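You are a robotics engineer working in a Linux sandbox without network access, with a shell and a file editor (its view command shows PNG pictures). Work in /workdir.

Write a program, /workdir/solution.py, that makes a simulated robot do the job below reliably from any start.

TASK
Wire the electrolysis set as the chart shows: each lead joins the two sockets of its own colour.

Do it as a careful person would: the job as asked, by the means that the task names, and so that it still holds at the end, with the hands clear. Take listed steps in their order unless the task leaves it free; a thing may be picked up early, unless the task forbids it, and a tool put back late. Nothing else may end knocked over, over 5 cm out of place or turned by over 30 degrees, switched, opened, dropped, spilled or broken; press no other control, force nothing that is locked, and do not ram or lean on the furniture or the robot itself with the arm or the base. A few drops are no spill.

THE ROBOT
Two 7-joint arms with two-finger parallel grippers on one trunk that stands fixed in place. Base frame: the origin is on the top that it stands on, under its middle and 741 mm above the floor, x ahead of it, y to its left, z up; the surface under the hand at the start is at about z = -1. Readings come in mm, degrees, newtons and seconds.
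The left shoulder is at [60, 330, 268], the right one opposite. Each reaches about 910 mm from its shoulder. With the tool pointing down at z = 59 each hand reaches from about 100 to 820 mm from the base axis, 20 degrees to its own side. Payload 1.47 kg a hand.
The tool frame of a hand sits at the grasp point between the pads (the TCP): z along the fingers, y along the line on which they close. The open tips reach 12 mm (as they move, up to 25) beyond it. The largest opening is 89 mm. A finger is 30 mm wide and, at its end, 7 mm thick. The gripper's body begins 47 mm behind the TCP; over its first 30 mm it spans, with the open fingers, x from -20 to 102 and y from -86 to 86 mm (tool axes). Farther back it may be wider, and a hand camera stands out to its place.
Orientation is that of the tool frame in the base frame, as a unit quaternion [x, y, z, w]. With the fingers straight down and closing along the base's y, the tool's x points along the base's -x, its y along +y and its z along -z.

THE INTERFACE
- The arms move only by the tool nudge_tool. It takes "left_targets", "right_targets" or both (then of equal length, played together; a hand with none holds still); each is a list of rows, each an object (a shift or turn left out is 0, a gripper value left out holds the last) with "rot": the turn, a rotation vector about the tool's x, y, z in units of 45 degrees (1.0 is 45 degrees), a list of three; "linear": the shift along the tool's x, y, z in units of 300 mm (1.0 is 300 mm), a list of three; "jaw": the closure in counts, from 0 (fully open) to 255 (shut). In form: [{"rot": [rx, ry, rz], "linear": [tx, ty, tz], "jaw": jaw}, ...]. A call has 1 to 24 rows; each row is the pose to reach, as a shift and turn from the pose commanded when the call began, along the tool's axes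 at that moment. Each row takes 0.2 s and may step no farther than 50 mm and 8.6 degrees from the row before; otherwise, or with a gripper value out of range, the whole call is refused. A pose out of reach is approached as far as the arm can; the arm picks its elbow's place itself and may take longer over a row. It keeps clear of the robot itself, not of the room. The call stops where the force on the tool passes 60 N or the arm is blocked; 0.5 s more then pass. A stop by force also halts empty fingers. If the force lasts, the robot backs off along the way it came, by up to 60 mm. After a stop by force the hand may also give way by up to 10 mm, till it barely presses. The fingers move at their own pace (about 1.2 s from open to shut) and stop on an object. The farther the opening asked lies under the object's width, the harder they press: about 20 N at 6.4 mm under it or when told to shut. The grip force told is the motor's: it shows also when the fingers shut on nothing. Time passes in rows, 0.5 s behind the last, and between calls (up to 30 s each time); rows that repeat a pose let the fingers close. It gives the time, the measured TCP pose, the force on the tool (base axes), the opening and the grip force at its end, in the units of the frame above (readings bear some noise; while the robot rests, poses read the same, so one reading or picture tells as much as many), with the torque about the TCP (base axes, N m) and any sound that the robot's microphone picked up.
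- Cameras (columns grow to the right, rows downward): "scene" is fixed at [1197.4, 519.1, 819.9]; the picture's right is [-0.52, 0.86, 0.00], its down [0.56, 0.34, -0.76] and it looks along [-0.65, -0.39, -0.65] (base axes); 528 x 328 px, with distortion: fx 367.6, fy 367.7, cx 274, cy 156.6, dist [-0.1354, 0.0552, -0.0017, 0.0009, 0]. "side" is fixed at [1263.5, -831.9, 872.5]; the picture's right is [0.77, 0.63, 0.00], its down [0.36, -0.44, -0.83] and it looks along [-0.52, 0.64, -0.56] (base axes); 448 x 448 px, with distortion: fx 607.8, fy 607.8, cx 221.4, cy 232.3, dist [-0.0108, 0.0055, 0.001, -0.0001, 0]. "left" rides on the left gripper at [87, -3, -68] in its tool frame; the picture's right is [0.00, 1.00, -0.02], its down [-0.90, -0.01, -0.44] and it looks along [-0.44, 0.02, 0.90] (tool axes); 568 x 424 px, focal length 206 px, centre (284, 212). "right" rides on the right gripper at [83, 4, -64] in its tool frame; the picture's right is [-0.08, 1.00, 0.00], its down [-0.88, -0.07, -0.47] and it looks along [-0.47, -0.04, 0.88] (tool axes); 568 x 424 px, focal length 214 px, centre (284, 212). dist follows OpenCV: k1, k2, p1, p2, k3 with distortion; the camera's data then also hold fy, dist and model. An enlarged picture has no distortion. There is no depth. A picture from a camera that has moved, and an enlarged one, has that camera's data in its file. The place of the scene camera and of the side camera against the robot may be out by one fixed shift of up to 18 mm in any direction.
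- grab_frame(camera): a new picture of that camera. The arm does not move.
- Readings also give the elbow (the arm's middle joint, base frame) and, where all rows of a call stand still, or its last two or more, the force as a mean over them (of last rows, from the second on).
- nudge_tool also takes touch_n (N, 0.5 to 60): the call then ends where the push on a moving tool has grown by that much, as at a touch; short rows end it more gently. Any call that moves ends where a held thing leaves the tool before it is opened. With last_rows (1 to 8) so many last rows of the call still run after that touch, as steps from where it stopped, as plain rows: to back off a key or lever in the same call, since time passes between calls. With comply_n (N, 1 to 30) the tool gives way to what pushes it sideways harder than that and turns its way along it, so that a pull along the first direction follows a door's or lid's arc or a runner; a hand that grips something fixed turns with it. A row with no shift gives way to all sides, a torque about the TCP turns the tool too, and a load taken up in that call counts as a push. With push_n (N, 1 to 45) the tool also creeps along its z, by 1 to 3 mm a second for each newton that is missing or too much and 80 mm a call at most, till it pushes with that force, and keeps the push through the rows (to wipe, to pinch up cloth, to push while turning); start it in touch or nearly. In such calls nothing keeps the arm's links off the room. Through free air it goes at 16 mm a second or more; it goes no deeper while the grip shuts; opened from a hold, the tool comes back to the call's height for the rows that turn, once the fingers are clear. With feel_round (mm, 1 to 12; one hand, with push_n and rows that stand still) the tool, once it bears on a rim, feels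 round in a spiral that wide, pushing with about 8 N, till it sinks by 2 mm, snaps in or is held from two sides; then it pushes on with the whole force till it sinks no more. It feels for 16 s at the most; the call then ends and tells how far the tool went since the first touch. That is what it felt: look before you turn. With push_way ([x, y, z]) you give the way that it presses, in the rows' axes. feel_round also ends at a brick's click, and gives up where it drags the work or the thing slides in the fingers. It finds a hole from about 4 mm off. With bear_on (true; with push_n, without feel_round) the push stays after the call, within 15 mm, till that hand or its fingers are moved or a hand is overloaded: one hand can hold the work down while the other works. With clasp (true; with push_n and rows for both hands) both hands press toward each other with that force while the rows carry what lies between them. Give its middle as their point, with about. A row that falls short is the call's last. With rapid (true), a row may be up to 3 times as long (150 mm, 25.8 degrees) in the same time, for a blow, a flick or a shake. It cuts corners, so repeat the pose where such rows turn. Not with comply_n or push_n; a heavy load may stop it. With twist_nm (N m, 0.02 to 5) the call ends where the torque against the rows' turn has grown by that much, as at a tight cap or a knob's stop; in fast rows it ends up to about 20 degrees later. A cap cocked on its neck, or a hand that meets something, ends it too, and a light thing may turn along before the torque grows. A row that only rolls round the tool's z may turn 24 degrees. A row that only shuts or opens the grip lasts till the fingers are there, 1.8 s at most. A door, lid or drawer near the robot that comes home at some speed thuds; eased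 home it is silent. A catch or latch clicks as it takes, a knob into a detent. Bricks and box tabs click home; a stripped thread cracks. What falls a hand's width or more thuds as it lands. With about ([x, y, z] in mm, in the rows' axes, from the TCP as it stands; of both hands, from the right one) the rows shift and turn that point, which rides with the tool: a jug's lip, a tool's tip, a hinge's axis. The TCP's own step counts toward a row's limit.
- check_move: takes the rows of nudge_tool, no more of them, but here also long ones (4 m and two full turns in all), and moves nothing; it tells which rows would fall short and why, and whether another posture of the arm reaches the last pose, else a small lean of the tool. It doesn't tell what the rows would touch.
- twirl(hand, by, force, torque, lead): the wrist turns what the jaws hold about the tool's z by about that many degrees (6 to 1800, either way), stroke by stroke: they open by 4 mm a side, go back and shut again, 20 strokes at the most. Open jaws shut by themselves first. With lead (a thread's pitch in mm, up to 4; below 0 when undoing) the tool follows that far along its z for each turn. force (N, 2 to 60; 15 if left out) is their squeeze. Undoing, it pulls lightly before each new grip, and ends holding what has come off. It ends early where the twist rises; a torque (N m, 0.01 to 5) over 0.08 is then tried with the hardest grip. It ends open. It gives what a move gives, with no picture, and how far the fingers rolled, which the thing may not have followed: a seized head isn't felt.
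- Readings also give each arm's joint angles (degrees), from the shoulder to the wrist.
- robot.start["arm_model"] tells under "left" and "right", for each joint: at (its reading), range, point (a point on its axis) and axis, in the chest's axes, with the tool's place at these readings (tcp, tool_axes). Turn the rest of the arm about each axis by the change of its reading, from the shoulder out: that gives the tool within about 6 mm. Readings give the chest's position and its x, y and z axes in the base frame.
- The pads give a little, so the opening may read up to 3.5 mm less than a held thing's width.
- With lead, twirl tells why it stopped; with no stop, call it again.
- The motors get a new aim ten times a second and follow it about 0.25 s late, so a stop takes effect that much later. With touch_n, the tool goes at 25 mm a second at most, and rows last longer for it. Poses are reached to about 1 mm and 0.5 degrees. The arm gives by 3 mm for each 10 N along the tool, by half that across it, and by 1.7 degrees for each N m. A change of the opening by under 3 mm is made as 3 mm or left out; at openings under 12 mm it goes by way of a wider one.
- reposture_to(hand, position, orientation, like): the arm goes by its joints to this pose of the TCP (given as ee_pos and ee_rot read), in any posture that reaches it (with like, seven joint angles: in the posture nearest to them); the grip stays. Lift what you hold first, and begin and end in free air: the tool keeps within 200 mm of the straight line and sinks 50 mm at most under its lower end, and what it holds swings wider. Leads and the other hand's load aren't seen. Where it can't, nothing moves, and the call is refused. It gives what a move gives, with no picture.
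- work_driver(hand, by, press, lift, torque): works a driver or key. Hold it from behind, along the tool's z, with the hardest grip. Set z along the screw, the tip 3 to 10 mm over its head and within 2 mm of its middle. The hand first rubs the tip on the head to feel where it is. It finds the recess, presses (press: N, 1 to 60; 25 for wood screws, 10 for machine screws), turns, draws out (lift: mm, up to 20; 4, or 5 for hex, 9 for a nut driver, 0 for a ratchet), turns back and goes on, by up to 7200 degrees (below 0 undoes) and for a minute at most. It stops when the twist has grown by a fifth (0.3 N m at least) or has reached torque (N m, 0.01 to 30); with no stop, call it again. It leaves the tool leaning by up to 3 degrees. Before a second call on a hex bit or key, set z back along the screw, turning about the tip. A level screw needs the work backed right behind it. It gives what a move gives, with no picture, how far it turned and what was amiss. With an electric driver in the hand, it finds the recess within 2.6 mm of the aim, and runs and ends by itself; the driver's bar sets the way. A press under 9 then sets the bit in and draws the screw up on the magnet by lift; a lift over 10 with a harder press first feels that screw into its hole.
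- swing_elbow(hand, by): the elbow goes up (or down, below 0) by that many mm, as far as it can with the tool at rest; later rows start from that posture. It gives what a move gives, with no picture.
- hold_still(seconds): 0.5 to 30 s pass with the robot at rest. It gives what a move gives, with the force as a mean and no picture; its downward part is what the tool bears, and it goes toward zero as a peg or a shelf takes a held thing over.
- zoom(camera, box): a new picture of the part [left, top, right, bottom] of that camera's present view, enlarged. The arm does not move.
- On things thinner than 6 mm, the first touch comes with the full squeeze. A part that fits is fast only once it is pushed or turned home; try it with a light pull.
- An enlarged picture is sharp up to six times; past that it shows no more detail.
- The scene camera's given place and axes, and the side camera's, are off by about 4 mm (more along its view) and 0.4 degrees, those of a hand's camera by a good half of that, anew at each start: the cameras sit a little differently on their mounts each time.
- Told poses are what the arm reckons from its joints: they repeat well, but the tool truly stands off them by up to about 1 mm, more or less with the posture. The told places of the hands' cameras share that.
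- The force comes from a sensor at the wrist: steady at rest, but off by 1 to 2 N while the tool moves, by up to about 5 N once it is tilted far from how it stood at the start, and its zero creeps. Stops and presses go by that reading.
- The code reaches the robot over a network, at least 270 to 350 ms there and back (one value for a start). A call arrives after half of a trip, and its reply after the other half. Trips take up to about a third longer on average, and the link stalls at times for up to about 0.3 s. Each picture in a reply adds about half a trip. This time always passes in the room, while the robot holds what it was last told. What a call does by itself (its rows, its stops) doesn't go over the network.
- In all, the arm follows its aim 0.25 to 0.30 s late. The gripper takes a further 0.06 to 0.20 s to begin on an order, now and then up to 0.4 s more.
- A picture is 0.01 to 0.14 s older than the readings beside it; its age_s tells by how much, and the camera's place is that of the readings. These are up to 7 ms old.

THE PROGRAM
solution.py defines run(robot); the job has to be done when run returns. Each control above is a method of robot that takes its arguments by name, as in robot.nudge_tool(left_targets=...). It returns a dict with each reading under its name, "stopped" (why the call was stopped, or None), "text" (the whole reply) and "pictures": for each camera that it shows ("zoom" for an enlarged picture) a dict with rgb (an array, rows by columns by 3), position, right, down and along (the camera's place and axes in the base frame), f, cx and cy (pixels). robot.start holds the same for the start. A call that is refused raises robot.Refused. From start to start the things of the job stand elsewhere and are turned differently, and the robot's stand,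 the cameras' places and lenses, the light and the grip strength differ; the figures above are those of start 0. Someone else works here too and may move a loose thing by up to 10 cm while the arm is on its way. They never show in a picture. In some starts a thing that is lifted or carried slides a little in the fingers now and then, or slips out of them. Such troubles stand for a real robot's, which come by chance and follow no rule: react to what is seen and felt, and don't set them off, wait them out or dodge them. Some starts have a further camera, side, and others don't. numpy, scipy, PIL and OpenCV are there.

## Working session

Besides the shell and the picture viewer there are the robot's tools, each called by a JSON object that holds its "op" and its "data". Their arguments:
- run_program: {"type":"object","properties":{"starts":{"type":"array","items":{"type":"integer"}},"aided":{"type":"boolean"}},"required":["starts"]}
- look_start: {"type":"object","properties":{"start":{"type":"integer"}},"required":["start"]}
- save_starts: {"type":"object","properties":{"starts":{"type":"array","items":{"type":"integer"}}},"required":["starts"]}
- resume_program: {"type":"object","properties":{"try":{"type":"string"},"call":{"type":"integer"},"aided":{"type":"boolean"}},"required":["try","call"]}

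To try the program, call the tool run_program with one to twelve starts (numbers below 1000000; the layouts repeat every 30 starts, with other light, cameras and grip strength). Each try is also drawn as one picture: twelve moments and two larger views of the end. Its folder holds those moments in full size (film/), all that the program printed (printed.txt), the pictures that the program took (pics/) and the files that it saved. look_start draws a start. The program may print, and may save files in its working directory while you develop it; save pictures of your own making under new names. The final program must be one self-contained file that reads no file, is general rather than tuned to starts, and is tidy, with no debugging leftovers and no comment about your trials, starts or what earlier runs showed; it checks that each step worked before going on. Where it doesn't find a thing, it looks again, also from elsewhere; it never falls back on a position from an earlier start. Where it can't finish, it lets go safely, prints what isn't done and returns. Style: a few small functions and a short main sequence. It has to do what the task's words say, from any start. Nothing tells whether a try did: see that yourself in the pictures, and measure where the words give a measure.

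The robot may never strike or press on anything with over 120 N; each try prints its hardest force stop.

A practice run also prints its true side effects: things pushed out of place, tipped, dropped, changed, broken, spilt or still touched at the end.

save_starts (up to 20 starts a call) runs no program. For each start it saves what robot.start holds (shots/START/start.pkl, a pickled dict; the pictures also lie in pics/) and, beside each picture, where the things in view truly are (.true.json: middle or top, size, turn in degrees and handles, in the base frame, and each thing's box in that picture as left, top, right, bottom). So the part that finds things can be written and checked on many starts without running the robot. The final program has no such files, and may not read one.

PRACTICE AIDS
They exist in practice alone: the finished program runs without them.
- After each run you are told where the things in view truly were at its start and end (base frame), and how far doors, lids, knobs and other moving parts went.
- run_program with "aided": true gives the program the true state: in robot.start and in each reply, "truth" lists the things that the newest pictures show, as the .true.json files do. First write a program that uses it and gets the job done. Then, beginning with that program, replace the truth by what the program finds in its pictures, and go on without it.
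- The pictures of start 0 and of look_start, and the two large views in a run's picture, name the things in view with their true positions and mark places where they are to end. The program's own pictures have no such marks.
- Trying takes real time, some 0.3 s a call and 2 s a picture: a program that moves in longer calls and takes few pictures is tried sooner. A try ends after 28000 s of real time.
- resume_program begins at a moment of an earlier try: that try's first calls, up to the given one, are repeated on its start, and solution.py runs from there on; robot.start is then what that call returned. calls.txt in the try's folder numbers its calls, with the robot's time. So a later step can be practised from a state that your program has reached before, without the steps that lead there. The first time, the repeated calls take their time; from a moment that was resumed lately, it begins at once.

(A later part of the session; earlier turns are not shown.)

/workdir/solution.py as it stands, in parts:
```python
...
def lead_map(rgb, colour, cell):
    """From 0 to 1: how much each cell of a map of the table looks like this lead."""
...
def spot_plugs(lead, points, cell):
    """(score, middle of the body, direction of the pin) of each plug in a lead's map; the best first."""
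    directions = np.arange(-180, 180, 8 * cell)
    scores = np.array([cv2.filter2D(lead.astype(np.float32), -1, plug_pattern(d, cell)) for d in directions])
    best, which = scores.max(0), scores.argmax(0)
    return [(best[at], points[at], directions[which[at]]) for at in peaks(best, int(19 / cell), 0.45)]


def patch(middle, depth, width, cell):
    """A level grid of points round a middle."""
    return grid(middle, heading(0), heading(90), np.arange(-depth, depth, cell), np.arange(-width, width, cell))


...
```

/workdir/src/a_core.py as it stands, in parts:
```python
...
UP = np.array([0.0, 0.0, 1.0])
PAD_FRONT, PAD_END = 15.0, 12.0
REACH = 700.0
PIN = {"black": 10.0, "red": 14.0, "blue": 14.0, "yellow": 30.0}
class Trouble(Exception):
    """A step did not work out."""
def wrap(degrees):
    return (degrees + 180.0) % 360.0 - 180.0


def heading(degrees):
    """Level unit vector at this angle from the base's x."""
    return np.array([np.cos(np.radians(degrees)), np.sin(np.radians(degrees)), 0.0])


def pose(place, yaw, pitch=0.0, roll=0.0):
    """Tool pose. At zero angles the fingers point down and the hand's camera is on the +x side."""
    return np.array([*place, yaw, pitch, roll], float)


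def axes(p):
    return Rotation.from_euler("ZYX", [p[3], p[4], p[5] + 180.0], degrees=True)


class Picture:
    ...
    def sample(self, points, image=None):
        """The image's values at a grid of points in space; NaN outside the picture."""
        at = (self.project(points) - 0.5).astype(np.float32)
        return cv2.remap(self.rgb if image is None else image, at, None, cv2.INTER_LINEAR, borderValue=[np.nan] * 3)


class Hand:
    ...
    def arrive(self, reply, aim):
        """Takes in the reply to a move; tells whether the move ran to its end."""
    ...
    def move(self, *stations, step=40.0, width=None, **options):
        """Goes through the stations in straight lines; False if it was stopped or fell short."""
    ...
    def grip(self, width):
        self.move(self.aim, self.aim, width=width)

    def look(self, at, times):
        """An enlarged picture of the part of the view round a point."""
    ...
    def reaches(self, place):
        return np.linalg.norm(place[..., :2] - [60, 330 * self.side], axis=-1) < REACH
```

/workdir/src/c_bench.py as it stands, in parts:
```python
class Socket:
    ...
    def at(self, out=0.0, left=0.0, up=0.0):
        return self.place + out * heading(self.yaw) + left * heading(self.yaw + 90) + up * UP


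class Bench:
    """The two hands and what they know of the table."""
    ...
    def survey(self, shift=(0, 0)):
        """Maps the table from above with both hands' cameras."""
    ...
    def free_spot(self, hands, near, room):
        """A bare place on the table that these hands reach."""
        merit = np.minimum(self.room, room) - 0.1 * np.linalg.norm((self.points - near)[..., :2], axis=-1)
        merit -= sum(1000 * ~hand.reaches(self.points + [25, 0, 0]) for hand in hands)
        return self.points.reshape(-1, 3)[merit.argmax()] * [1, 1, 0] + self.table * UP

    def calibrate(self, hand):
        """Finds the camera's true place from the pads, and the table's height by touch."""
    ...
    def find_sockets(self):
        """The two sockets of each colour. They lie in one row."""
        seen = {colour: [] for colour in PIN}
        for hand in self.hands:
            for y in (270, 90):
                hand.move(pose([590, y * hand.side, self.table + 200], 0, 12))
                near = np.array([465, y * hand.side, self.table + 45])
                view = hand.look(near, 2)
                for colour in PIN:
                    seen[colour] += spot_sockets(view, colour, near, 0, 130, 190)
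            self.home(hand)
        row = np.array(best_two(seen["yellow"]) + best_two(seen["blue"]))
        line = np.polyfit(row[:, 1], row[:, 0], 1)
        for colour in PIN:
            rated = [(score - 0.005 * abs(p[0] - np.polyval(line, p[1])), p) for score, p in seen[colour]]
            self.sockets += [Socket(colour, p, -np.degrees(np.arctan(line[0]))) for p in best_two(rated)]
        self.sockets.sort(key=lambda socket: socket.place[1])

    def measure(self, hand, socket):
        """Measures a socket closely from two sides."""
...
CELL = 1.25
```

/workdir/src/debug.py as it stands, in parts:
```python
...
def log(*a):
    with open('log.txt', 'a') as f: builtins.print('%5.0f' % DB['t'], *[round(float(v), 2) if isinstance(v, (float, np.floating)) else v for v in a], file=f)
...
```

```bash
cd /workdir && sed -i 's/PAD_FRONT, PAD_END = 15.0, 12.0/PAD_FRONT, PAD_END = 14.2, 11.2\nFINGER_END = 25.2\nCELL = 1.25/' src/a_core.py && sed -i '/^CELL = 1.25/d; s/self.table + 45\]/self.table + 43]/' src/c_bench.py && cat >> src/a_core.py <<'E'


def together(goals):
    """Both hands take a short step at once, each to its goal, and come to rest."""
    rows = {h.name + "_targets": h.rows([(h.aim + goal) / 2, goal, goal, goal]) for h, goal in goals.items()}
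    reply = next(iter(goals)).robot.nudge_tool(**rows)
    return all([hand.arrive(reply, goal) for hand, goal in goals.items()])


def shifted(p, by):
    return p + [*by, 0, 0, 0]
E
cat > src/d_work.py <<'E'


def clearance(bench, places):
    """How far places lie outside the row of devices, seen from above."""
    first, last = bench.sockets[0].place, bench.sockets[-1].place
    along = (last - first) / np.linalg.norm(last - first)
    beyond = np.abs((places - (first + last) / 2) @ along) - np.linalg.norm(last - first) / 2 - 38
    return np.maximum((places - first) @ np.cross(along, UP), beyond)


def loose_plugs(bench, colour, count):
    """(place, direction, clutter beside it) of the plugs of a lead that lie on the table."""
    found = spot_plugs(lead_map(bench.map, colour, CELL), bench.points, CELL)
    found = [plug for plug in found if clearance(bench, plug[1]) > 4][:count]
    plugs = []
    for score, place, direction in found:
        ahead, aside = ((bench.points - place) @ heading(direction + turn) for turn in (0, 90))
        fingers = (np.abs(ahead + 6) < 16) & (np.abs(np.abs(aside) - 15) < 4.5)
        plugs.append((place, direction, np.mean(bench.room[fingers] == 0) + max(0, 0.75 - score)))
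        log('plug', colour, score, *plugs[-1])
    return plugs


def wrist_yaw(hand, place, yaw):
    """The nearest yaw that the wrist can take at this place."""
    middle = np.degrees(np.arctan2(place[1] - 330 * hand.side, place[0] - 60)) + 8 * (hand.side - 1)
    return middle + np.clip(wrap(yaw - middle), -160, 160)


def pick(bench, hand, colour, place, direction):
    """Takes a plug by its body, the pin pointing away from the hand's camera."""
    yaw = wrist_yaw(hand, place, direction + 180)
    hand.move(pose(place + 180 * UP, yaw), pose(place + 110 * UP, yaw), width=60)
    points = patch(place, 70, 70, 0.5)
    found = spot_plugs(lead_map(hand.look(place, 3).sample(points), colour, 0.5), points, 0.5)
    found = [plug for plug in found if np.linalg.norm(plug[1] - place) < 12]
    if not found:
        raise Trouble(f"the {colour} plug is not where it was")
    log('fine', found[0], found[0][1] - place)
    _, place, direction = found[0]
    grasp = pose(place - 6 * heading(direction), wrist_yaw(hand, place, direction + 180))
    grasp[2] = bench.table + FINGER_END
    hand.move(shifted(grasp, 70 * UP), width=22)
    hand.move(shifted(grasp, 25 * UP))
    hand.move(shifted(grasp, -6 * UP), step=2.5, touch_n=3)
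    gap = hand.pose[2] - grasp[2]
    hand.move(shifted(grasp, (gap + 1.2) * UP))
    hand.grip(0)
    log('grasp', hand.name, hand.pose, 'gap', gap, 'width', hand.width, hand.force)
    hand.depth = hand.pose[2] - bench.table - 7
    hand.move(shifted(grasp, 40 * UP), step=15)
    if not 12 < hand.width < 16:
        raise Trouble(f"the {colour} plug is not in the fingers")


def carry(hand, goal):
    hand.move(goal, step=20)
    log('carried', hand.pose, hand.width, hand.force)
    if hand.width < 11:
        raise Trouble("the plug slipped out of the fingers")


def lay_down(bench, hand, spot, yaw):
    goal = pose(spot + (FINGER_END + 3) * UP, yaw)
    carry(hand, shifted(goal, 40 * UP))
    hand.move(goal, step=5, touch_n=4)
    hand.grip(24)
    bench.home(hand)


def inspect(bench, hand, socket):
    """The other hand looks from the side at how the plug sits in the fingers."""
    other = bench.other(hand)
    spot = hand.aim[:3] + 190 * other.side * heading(socket.yaw + 90) + 15 * UP
    while not other.reaches(spot + [0, 45 * other.side, 0]):
        spot[1] += 10 * other.side
    station = pose(spot, socket.yaw + 90 * other.side, 20)
    other.move(shifted(station, [0, 60 * other.side, 110]), station, width=89)
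    other.look(hand.pose[:3] - 10 * UP - 12 * heading(socket.yaw), 6)
    hand.look(hand.pose[:3] - 20 * UP - 15 * heading(socket.yaw), 4)
    other.move(shifted(station, [0, 60 * other.side, 110]))
    return np.array([-19, 0, hand.depth]), 0.0


def back_up(bench, hand, socket):
    """Sets the shut fingers against the back of the socket's device, so that it cannot slide."""
    on_unit = 2 <= bench.sockets.index(socket) <= 5
    depth = 94 * socket.radius / 11.0
    station = pose(socket.at(-depth - 24, -6 * hand.side, 14 if on_unit else 5), socket.yaw - 90 * hand.side, -35)
    station[:3] -= axes(station).apply([0, 0, FINGER_END])
    over = shifted(station, 150 * UP + 25 * heading(socket.yaw))
    turning = pose([over[0] + 110, over[1] + 230 * hand.side, over[2] + 20], over[3] + 30 * hand.side)
    hand.move(turning, over, shifted(station, 45 * UP), width=0)
    if not hand.move(station, step=5, touch_n=4):
        hand.move(shifted(hand.aim, 5 * UP))
    touched = not hand.move(shifted(hand.aim, 20 * heading(socket.yaw)), step=1, touch_n=1.8)
    log('backed', touched, (hand.pose - station)[:3] @ heading(socket.yaw), (hand.pose - station)[2], hand.force)


def push_home(hand, holder, socket, home, pin):
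    """Pushes in short steps till the plug snaps in, while the other hand makes up for its own give."""
    out, stand, rest = heading(socket.yaw), holder.pose.copy(), hand.force
    snapped = False
    for _ in range(40):
        force = hand.force - rest
        goal = shifted(hand.aim, -2.5 * out + np.clip(0.15 * (force - force @ out * out), -1, 1))
        goal[3:] += 0.7 * (home - hand.pose)[3:]
        whole = together({hand: goal, holder: holder.aim + 0.75 * (stand - holder.pose)})
        snapped |= "snap" in hand.reply["text"]
        push, short = (hand.force - rest) @ out, (hand.pose - home - holder.pose + stand)[:3] @ out
        log('push', push, 'short', short, 'off', (hand.pose - home)[:3] @ heading(socket.yaw + 90), (hand.pose - home)[2], hand.force - rest, holder.force, hand.width, snapped)
        if not whole or snapped or push > 46 or (push > 15 and short > pin - 5):
            break
    hand.look(socket.place, 3)
    for share in (0.35, 0.5, 1.0):
        together({h: h.aim + share * (h.pose - h.aim) for h in (hand, holder)})
    log('eased', hand.force, holder.force)
    return snapped


def plug_in(bench, hand, socket):
    holder, out, pin = bench.other(hand), heading(socket.yaw), PIN[socket.colour]
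    carry(hand, pose(socket.at(135, 0, 28), socket.yaw))
    shoulder, pitch = inspect(bench, hand, socket)
    home = pose(socket.place, socket.yaw, pitch)
    home[:3] -= axes(home).apply(shoulder)
    back_up(bench, holder, socket)
    try:
        carry(hand, shifted(home, (pin + 12) * out))
        hand.look(socket.place, 4)
        hand.move(shifted(home, (pin + 3) * out), step=5)
        socket.wired = push_home(hand, holder, socket, home, pin)
        if socket.wired:
            hand.grip(24)
            hand.move(shifted(hand.aim, 3 * out + 25 * UP), step=8)
        hand.move(shifted(hand.aim, 100 * out + 10 * UP), step=20)
    finally:
        holder.move(shifted(holder.aim, -5 * out), shifted(holder.aim, -5 * out + 60 * UP), shifted(holder.aim, 15 * out + 160 * UP))
        bench.home(holder)
    if not socket.wired:
        raise Trouble(f"the {socket.colour} plug did not go home")


def advance(bench, colour):
    """One step of work on a lead: a plug goes into a socket, or nearer to it."""
    sockets = [socket for socket in bench.sockets if socket.colour == colour and not socket.wired]
    bench.survey()
    options = []
    for place, direction, clutter in loose_plugs(bench, colour, len(sockets)):
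        for hand in bench.hands:
            for socket in sockets:
                rank = (bench.sockets.index(socket) - 3.5) * hand.side
                direct = rank > -2 and hand.reaches(socket.at(135))
                cost = 3 * (not direct) + 5 * clutter + np.linalg.norm(place - socket.place) / 500 - 0.1 * rank
                if hand.reaches(place - [10, 0, 0]):
                    options.append((cost, hand, socket, place, direction, direct))
    if not options:
        raise Trouble(f"no loose {colour} plug was found")
    _, hand, socket, place, direction, direct = min(options, key=lambda option: option[0])
    log('PLAN', colour, hand.name, bench.sockets.index(socket), place, direction, direct)
    if direct:
        bench.measure(hand, socket)
        log('socket', socket.place, socket.yaw, socket.radius, socket.miss)
    try:
        pick(bench, hand, colour, place, direction)
        if direct:
            plug_in(bench, hand, socket)
    finally:
        if 3 < hand.width < 21:
            lay_down(bench, hand, bench.free_spot(bench.hands, socket.at(170), 45), socket.yaw + 45 * hand.side)


def run(robot):
    bench = Bench(robot)
    for hand in bench.hands:
        hand.move(pose([480, 300 * hand.side, 300], hand.aim[3]))
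    bench.survey()
    for hand in bench.hands:
        bench.calibrate(hand)
    bench.find_sockets()
    for colour in PIN:
        for _ in range(4):
            if all(socket.wired for socket in bench.sockets if socket.colour == colour):
                break
            try:
                advance(bench, colour)
            except Trouble as trouble:
                log('TROUBLE', trouble)
    bench.survey()
    print(''.join('01'[s.wired] for s in bench.sockets))
E
cat > mk.sh <<'E'
cat src/[a-z]_*.py src/debug.py $1 > solution.py && python3 -m py_compile solution.py
E
sh mk.sh
```

```text
(no output)
```

{"op": "run_program", "data": {"starts": [0,3], "aided": true}}

```text
start 0: the program ran to its end; ended at 884 s after 444 calls; force stops 0; side effects: none; picture: runs/014_start0/film.png
truly, at the start (base frame, mm): red lead middle [619.0, 371.0, 4.0]; red plug middle [682.0, 286.0, 6.0], turned -153.0 degrees; red plug middle [645.0, 269.0, 6.0], turned 22.0 degrees; yellow lead middle [618.0, -232.0, 2.0]; yellow plug middle [657.0, -344.0, 6.0], turned -43.0 degrees; yellow plug middle [571.0, -344.0, 6.0], turned -141.0 degrees; blue lead middle [486.0, -237.0, 3.0]; blue plug middle [536.0, -317.0, 6.0], turned -173.0 degrees; blue plug middle [444.0, -362.0, 6.0], turned -15.0 degrees; black lead middle [579.0, 361.0, 2.0]; black plug middle [594.0, 258.0, 6.0], turned -52.0 degrees; black plug middle [554.0, 260.0, 6.0], turned -54.0 degrees; hand electrode middle [423.0, 239.0, 46.0], turned 84.0 degrees; battery block middle [390.0, -88.0, 40.0], turned 84.0 degrees; needle dock middle [434.0, 346.0, 68.0], turned 84.0 degrees; foot switch middle [380.0, -194.0, 40.0], turned 84.0 degrees
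truly, at the end (base frame, mm): red lead middle [553.0, 215.0, 21.0]; red plug middle [456.0, 103.0, 41.0], turned 92.0 degrees; red plug middle [489.0, 340.0, 41.0], turned -100.0 degrees; yellow lead middle [511.0, -70.0, 21.0]; yellow plug middle [447.0, 56.0, 42.0], turned 86.0 degrees; yellow plug middle [429.0, -198.0, 41.0], turned -103.0 degrees; blue lead middle [655.0, 191.0, 3.0]; blue plug middle [636.0, 194.0, 6.0], turned 52.0 degrees; blue plug middle [584.0, 98.0, 6.0], turned 127.0 degrees; black lead middle [502.0, 120.0, 32.0]; black plug middle [645.0, 164.0, 6.0], turned 90.0 degrees; black plug middle [455.0, 11.0, 41.0], turned -160.0 degrees; hand electrode middle [422.0, 240.0, 46.0], turned 84.0 degrees; needle dock middle [431.0, 346.0, 69.0], turned 84.0 degrees; foot switch middle [378.0, -193.0, 40.0], turned 84.0 degrees; electrolysis unit middle [396.0, 81.0, 51.0], turned 88.0 degrees
truly, parts that move: teal mailer front wall turns from 90 (shut) to 0 (open) degrees: 0 at the start, 0 to 0 on the way, 0 at the end; teal mailer right front ear turns from 90 (shut) to 0 (open) degrees: -0 at the start, -0 to -0 on the way, -0 at the end
10111001

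start 3: the program ran to its end; ended at 754 s after 396 calls; force stops 0; side effects: none; picture: runs/014_start3/film.png
truly, at the start (base frame, mm): red lead middle [656.0, 296.0, 0.0]; red plug middle [662.0, 192.0, 2.0], turned 13.0 degrees; red plug middle [688.0, 205.0, 2.0], turned 16.0 degrees; yellow lead middle [692.0, -270.0, -2.0]; yellow plug middle [694.0, -398.0, 2.0], turned -42.0 degrees; yellow plug middle [638.0, -359.0, 2.0], turned -33.0 degrees; blue lead middle [557.0, -253.0, -1.0]; blue plug middle [526.0, -354.0, 2.0], turned 154.0 degrees; blue plug middle [490.0, -335.0, 2.0], turned -29.0 degrees; black lead middle [574.0, 232.0, -2.0]; black plug middle [624.0, 136.0, 2.0], turned -104.0 degrees; black plug middle [553.0, 125.0, 2.0], turned -45.0 degrees; wiring chart middle [219.0, -91.0, 121.0], turned 85.0 degrees; battery block middle [416.0, -129.0, 35.0], turned 92.0 degrees; foot switch middle [419.0, -234.0, 36.0], turned 92.0 degrees; hand electrode middle [407.0, 195.0, 41.0], turned 92.0 degrees
truly, at the end (base frame, mm): red lead middle [535.0, 183.0, 28.0]; red plug middle [455.0, 305.0, 37.0], turned -89.0 degrees; red plug middle [461.0, 58.0, 37.0], turned -87.0 degrees; yellow lead middle [536.0, -101.0, 16.0]; yellow plug middle [455.0, 12.0, 37.0], turned 94.0 degrees; yellow plug middle [465.0, -235.0, 37.0], turned -93.0 degrees; blue lead middle [548.0, 148.0, 24.0]; blue plug middle [459.0, 197.0, 37.0], turned 93.0 degrees; blue plug middle [461.0, 103.0, 37.0], turned -92.0 degrees; black lead middle [574.0, 238.0, -2.0]; black plug middle [619.0, 150.0, 2.0], turned -179.0 degrees; black plug middle [553.0, 125.0, 2.0], turned -108.0 degrees; foot switch middle [415.0, -236.0, 36.0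], turned 91.0 degrees; hand electrode middle [401.0, 195.0, 41.0], turned 92.0 degrees; needle dock middle [397.0, 302.0, 63.0], turned 93.0 degrees; battery block middle [414.0, -130.0, 35.0], turned 92.0 degrees
10011111
```

```bash
cd /workdir; grep -hv "view\|>>.*force on the tool" runs/014_start0/log.txt | sed 's/  */ /g' | cut -c1-170 | head -120
```

```text
 64 plug black 0.9 [593.8 257.5 5.6] -90.0 0.0
 64 plug black 0.89 [553.8 258.8 5.6] -90.0 0.0
 64 PLAN black left 2 [553.8 258.8 5.6] -90.0 True
 70 socket [446.1 1.7 41.6] -5.54 11.19 0.06
 75 fine (np.float32(0.7898339), array([553.2, 255.8, 5.6]), np.float64(-88.0)) [-0.5 -3. 0. ]
 85 grasp left [553.4 261.8 25.2 91.9 0. -0.2] gap 0.4 width 13.3 [0.1 0. 0.3]
 90 carried [580.6 -11.5 69.4 -5.4 -0.1 -0.1] 13.7 [ 0.2 0. -0.1]
 114 backed True 13.48 0.24 [-0.4 0.4 0. ]
 116 carried [486.7 -2.7 60.3 -5.5 -0.1 0. ] 13.3 [0.4 0.5 0. ]
 120 push 0.11 short 10.37 off -0.92 -1.12 [ 0.1 -0.1 0. ] [0.2 0.1 0. ] 13.3 False
 122 push -0.11 short 7.8 off -0.37 -0.32 [-0.1 0.1 0.4] [ 0.1 0.2 -0.2] 13.3 False
 124 push 1.34 short 6.03 off -0.74 -0.32 [1.4 0.6 0.1] [ 0. 0.1 -0.3] 13.3 False
 125 push 2.9 short 4.51 off 0.42 -0.32 [3. 0.9 0.2] [-0.2 0.2 -0.1] 13.3 False
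 127 push 4.94 short 2.98 off 0.66 -0.12 [ 5. 0.4 -0.6] [-0.3 0.2 0. ] 13.3 False
 129 push 5.46 short 0.69 off 0.43 -0.42 [ 5.5 0.1 -1.4] [-0.7 0.3 0.2] 13.3 False
 130 >> left [463.4 0.7 60.8 -5.7 0.2 -0.2] aim [460.5 0.8 61. -5.9 0.3 0.1] ['heard: snap']
 130 >> right [339.3 2.2 76.5 84.5 -35.2 0.1] aim [339.7 2.2 76.5 84.5 -35.2 0.1] ['heard: snap']
 130 push 5.36 short -1.45 off 0.72 -0.42 [ 5.3 -0.9 -1.5] [-1.4 0.2 0.1] 13.3 True
 136 eased [0.7 1.5 2.9] [-1.6 0.1 -0.2]
 151 plug black 0.62 [818.8 -85. 5.6] -100.0 0.74
 151 TROUBLE no loose black plug was found
 151 plug black 0.63 [818.8 -85. 5.6] -100.0 0.74
 151 TROUBLE no loose black plug was found
 151 plug black 0.63 [818.8 -85. 5.6] -100.0 0.73
 151 TROUBLE no loose black plug was found
 151 plug red 0.9 [645. 270. 5.6] -60.0 0.0
 151 plug red 0.87 [681.2 287.5 5.6] -70.0 0.0
 151 PLAN red left 7 [645. 270. 5.6] -60.0 True
 162 socket [480.6 340.2 41.5] -5.76 11.15 0.1
 168 fine (np.float32(0.9162475), array([645.5, 267. , 5.6]), np.float64(-64.0)) [ 0.5 -3. 0. ]
 178 grasp left [643.2 272.7 25. 115.8 0.1 0.4] gap 0.5 width 13.3 [0.1 0. 0.2]
 183 carried [615.1 327.2 69.7 -5.7 0.5 -0. ] 13.3 [0.4 0.1 0.1]
 208 backed True 13.27 -1.84 [-0.1 0.6 -0.2]
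 210 carried [525.1 335.8 61. -5.6 0.5 0.1] 13.3 [-0.1 0.2 0. ]
 213 push -0.18 short 14.81 off -0.27 0.61 [-0.2 -0.2 0. ] [0. 0.1 0. ] 13.3 False
 215 push -0.17 short 12.08 off -0.05 0.31 [-0.2 -0.3 0.3] [ 0.1 0.2 -0.1] 13.3 False
 217 push -0.02 short 9.57 off -0.11 0.21 [ 0. 0.2 -0.1] [ 0.3 0.2 -0.1] 13.3 False
 219 push 3.72 short 9.49 off -0.25 0.71 [ 3.7 -0.4 -2.2] [-0.6 0.1 0.1] 13.3 False
 220 push 5.62 short 9.37 off -0.23 0.51 [ 5.6 -0.5 -3.5] [-3.7 -0.1 0.3] 13.3 False
 222 push 2.3 short 4.77 off -0.08 -0.19 [ 2.3 -0.1 -1.8] [-4.5 0.3 0.4] 13.3 False
 224 push 3.84 short 2.74 off 0.13 0.21 [ 3.8 -0.6 -1.1] [-5.9 0. 0.4] 13.3 False
 226 push 6.33 short 1.76 off 0.03 -0.09 [ 6.3 -0.6 -1.8] [-7.4 -0.2 0.5] 13.3 False
 227 push 6.66 short 0.43 off 0.1 0.01 [ 6.6 -0.9 -2.5] [-9.2 -0.5 0.9] 13.3 False
 229 >> left [495.3 338.7 60.8 -5.8 -0.2 0. ] aim [491.5 339. 59. -6. 0.3 -0. ] ['heard: snap']
 229 >> right [372.5 342.8 65.3 85. -35. -0.4] aim [381.7 340.7 65.3 84.4 -35. -0.5] ['heard: snap']
 229 push 7.05 short -2.38 off 0.02 -0.09 [ 7. -0.9 -2.2] [-10.5 -0.9 1.3] 13.3 True
 235 eased [ 1.1 0. -0.3] [-0.8 0. -0.5]
 250 plug red 0.87 [675. 250. 5.6] -90.0 0.0
 250 PLAN red left 4 [675. 250. 5.6] -90.0 True
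 256 socket [455.2 93.6 41.4] -5.35 11.16 0.15
 260 fine (np.float32(0.90688664), array([675. , 246.5, 5.6]), np.float64(-96.0)) [ 0. -3.5 0. ]
 270 grasp left [674.3 252.8 25.2 84.2 0.2 -0.2] gap 0.3 width 13.3 [ 0.3 -0.2 0.1]
 275 carried [588.8 81.3 69.2 -5.2 -0.3 0.2] 13.3 [0.4 0.7 0.2]
 299 backed True 13.51 0.1 [-0.4 0.3 -0.1]
 301 carried [498.8 89.9 59.8 -5. -0.3 0.1] 13.3 [0.1 0. 0.3]
 304 push 0.1 short 13.6 off -0.56 -0.36 [ 0.1 0. -0.3] [ 0.1 0.1 -0.1] 13.3 False
 306 push -0.02 short 11.78 off -0.54 -0.96 [ 0. 0.2 -0.3] [ 0.2 0. -0.2] 13.3 False
 308 push 1.21 short 9.86 off 0.69 -0.06 [1.4 2. 2.2] [-0.1 -0.1 -0.2] 13.3 False
 310 push 2.25 short 7.79 off 0.3 -0.06 [2.4 1.5 1.7] [ 0.2 0.1 -0.2] 13.3 False
 311 push 2.45 short 4.09 off 0.86 0.04 [2.6 1.5 0. ] [ 0. 0. -0.4] 13.3 False
 313 push 4.14 short 2.85 off 0.43 0.14 [ 4.2 0.5 -1.5] [-0.3 0. -0.1] 13.3 False
 315 push 4.3 short 1.2 off 0.77 0.14 [ 4.4 0.9 -0.1] [0.1 0.1 0. ] 13.3 False
 317 >> left [472.4 92.6 60.9 -5.5 -0. -0.2] aim [471.2 93.3 61.2 -5.8 0.5 -0.2] ['heard: snap']
 317 >> right [348.9 96.2 76.4 84.5 -35. -0.2] aim [349.6 96.4 76.1 84.7 -35.1 -0.2] ['heard: snap']
 317 push 5.02 short -1.55 off 0.61 -0.06 [5.1 0.6 0.1] [-2.1 -1. -1.3] 13.3 True
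 322 eased [2.8 2. 2. ] [-0.3 0. 0.4]
 337 plug blue 0.87 [ 536.2 -317.5 5.6] -80.0 0.0
 337 plug blue 0.84 [ 443.8 -362.5 5.6] -100.0 0.0
 337 PLAN blue right 5 [ 536.2 -317.5 5.6] -80.0 False
 343 fine (np.float32(0.9061052), array([ 536.8, -318.5, 5.6]), np.float64(-84.0)) [ 0.5 -1. 0. ]
 354 grasp right [ 535.8 -312.9 24.8 96. -0.4 0.1] gap 0.2 width 13.3 [0.2 0.1 0. ]
 362 carried [589.4 95.5 67. -50.4 0.1 -0. ] 13.3 [-0.1 -0.4 -0.6]
 370 plug blue 0.88 [ 511.2 -177.5 5.6] -100.0 0.0
 370 plug blue 0.78 [561.2 31.2 5.6] 120.0 0.24
 370 PLAN blue left 5 [ 511.2 -177.5 5.6] -100.0 True
 376 socket [460.2 139.6 41.9] -5.39 11.14 0.11
 380 fine (np.float32(0.90569663), array([ 509.8, -179.5, 5.6]), np.float64(-104.0)) [-1.5 -2. 0. ]
 390 grasp left [ 510.7 -173.1 25.3 75.5 -0.3 -0.2] gap 0.2 width 13.3 [0.2 0. 0.2]
 396 carried [595.5 126.3 70.9 -5.8 0. 0. ] 13.3 [-0.3 -1. 0.1]
 420 backed True 12.77 0.82 [-0.5 0.6 -0.5]
 422 carried [506.1 135.1 63.3 -5.6 -0.1 0.1] 13.3 [ 0.4 -0.2 0. ]
 426 push 0.01 short 15.71 off -0.27 1.26 [ 0. -0.1 0.2] [ 0.2 0.1 -0.5] 13.3 False
 427 push 0.0 short 13.75 off 0.25 1.06 [0. 0. 0.2] [-0.1 0. -0.3] 13.3 False
 429 push -0.11 short 10.72 off 0.46 0.96 [-0.1 0.1 -0.2] [ 0. 0. -0.3] 13.3 False
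 431 push 3.89 short 10.62 off 0.43 1.36 [ 3.9 -0.1 -2.1] [-0.7 0.1 -0.6] 13.3 False
 433 push 7.11 short 10.34 off 0.27 1.86 [ 7.1 -0.4 -3. ] [-2.4 -0.3 -0.1] 13.3 False
 434 push 9.24 short 10.06 off 0.86 2.26 [ 9.2 -0.9 -1.3] [-4.2 0. -0.7] 13.3 False
 436 push 12.84 short 10.64 off 0.92 2.56 [12.8 -1. -3.1] [-7.2 -1.6 0.1] 13.3 False
 438 push 16.42 short 10.41 off 1.26 2.76 [16.3 -2. -3.4] [-10.8 -3.2 1.7] 13.3 False
 444 eased [ 0.4 -0.2 0. ] [-0.9 0.1 -0.3]
 454 carried [590.8 95.8 67.7 39.3 0.1 0. ] 13.3 [ 0.1 -0.1 -0.2]
 462 TROUBLE the blue plug did not go home
 462 plug blue 0.91 [585. 88.8 5.6] -160.0 0.0
 462 plug blue 0.71 [697.5 186.2 5.6] 50.0 0.2
 462 PLAN blue left 5 [585. 88.8 5.6] -160.0 True
 468 socket [456.3 141.7 41.6] -4.31 11.17 0.07
 470 fine (np.float32(0.89133954), array([583. , 86.8, 5.6]), np.float64(-160.0)) [-2. -2. 0.]
 481 grasp left [588.1 88.7 25. 20. -0.1 -0. ] gap 0.3 width 13.3 [0. 0. 0.1]
 484 carried [590.5 130.9 70.2 -4.7 -0. -0.2] 13.3 [-1.1 -1.2 0.4]
 508 backed True 13.66 0.8 [-0.6 0.1 -0.2]
 510 carried [501.5 138.1 61.4 -4.4 0.1 -0.1] 13.3 [ 0.1 -0.2 0.1]
 514 push -0.51 short 15.17 off -0.99 -0.15 [-0.5 0.1 0.1] [ 0.2 0. -0.2] 13.3 False
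 515 push -0.11 short 12.4 off -0.19 -0.25 [-0.1 0.1 0.1] [-0.3 0.1 -0.2] 13.3 False
 517 push -0.2 short 9.71 off -0.39 0.35 [-0.2 0. 0. ] [-0.2 -0.1 0. ] 13.3 False
 519 push 0.89 short 7.96 off 0.27 -0.05 [ 1. 1.4 -0.4] [-0.2 0.3 -0.2] 13.3 False
 521 push 1.96 short 5.95 off 0.32 -0.05 [ 2.1 1.8 -1.1] [-0.4 0. -0.3] 13.3 False
 522 push 1.85 short 2.68 off 0.38 -0.05 [ 2. 1.9 -0.6] [-0.6 0.4 0.3] 13.3 False
 524 push 4.27 short 1.26 off 0.58 -0.25 [ 4.3 0.3 -1.8] [-0.9 -0.4 -0.3] 13.3 False
 526 push 6.41 short 0.33 off 0.59 0.05 [ 6.5 0.9 -1.6] [-2.4 1.2 0.3] 13.3 False
 528 push 8.35 short 0.32 off 1.0 -0.05 [ 8.4 0.4 -2.6] [-3.5 0.4 0.4] 13.3 False
 529 push 11.93 short 0.16 off 1.6 -0.05 [12. 0.5 -4.4] [-6.7 -1.9 0.7] 13.3 False
 531 push 15.4 short -0.11 off 1.68 0.05 [15.5 0.8 -4.3] [-10.2 -4. 2.2] 13.3 False
 533 push 16.39 short -0.2 off 2.28 -0.15 [16.5 0.8 -3.2] [-14.3 -6.1 2.2] 13.3 False
 535 push 22.24 short -0.49 off 2.35 0.15 [22.3 -0.1 -6.5] [-17.6 -6.3 2. ] 13.3 False
 536 push 23.57 short -0.32 off 2.9 -0.05 [23.6 -0.5 -5.7] [-19.8 -3.6 0.6] 13.3 False
 538 push 26.5 short -0.29 off 3.56 -0.05 [26.6 0.3 -5.6] [-24.5 -3.4 -0.7] 13.3 False
 540 push 31.01 short -0.72 off 3.84 -0.05 [31.1 0. -6.1] [-29.3 -2.8 -0.2] 13.3 False
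 542 push 34.37 short -0.82 off 3.93 0.15 [34.3 -2.2 -6.7] [-33.7 -2.1 0.6] 13.3 False
 544 push 37.93 short -1.01 off 3.68 0.15 [37.9 -1.8 -7.1] [-37.4 -0.1 0.3] 13.3 False
 545 push 42.65 short -1.44 off 3.8 -0.05 [42.6 -2.3 -7.9] [-42.3 0.3 1.5] 13.3 False
```

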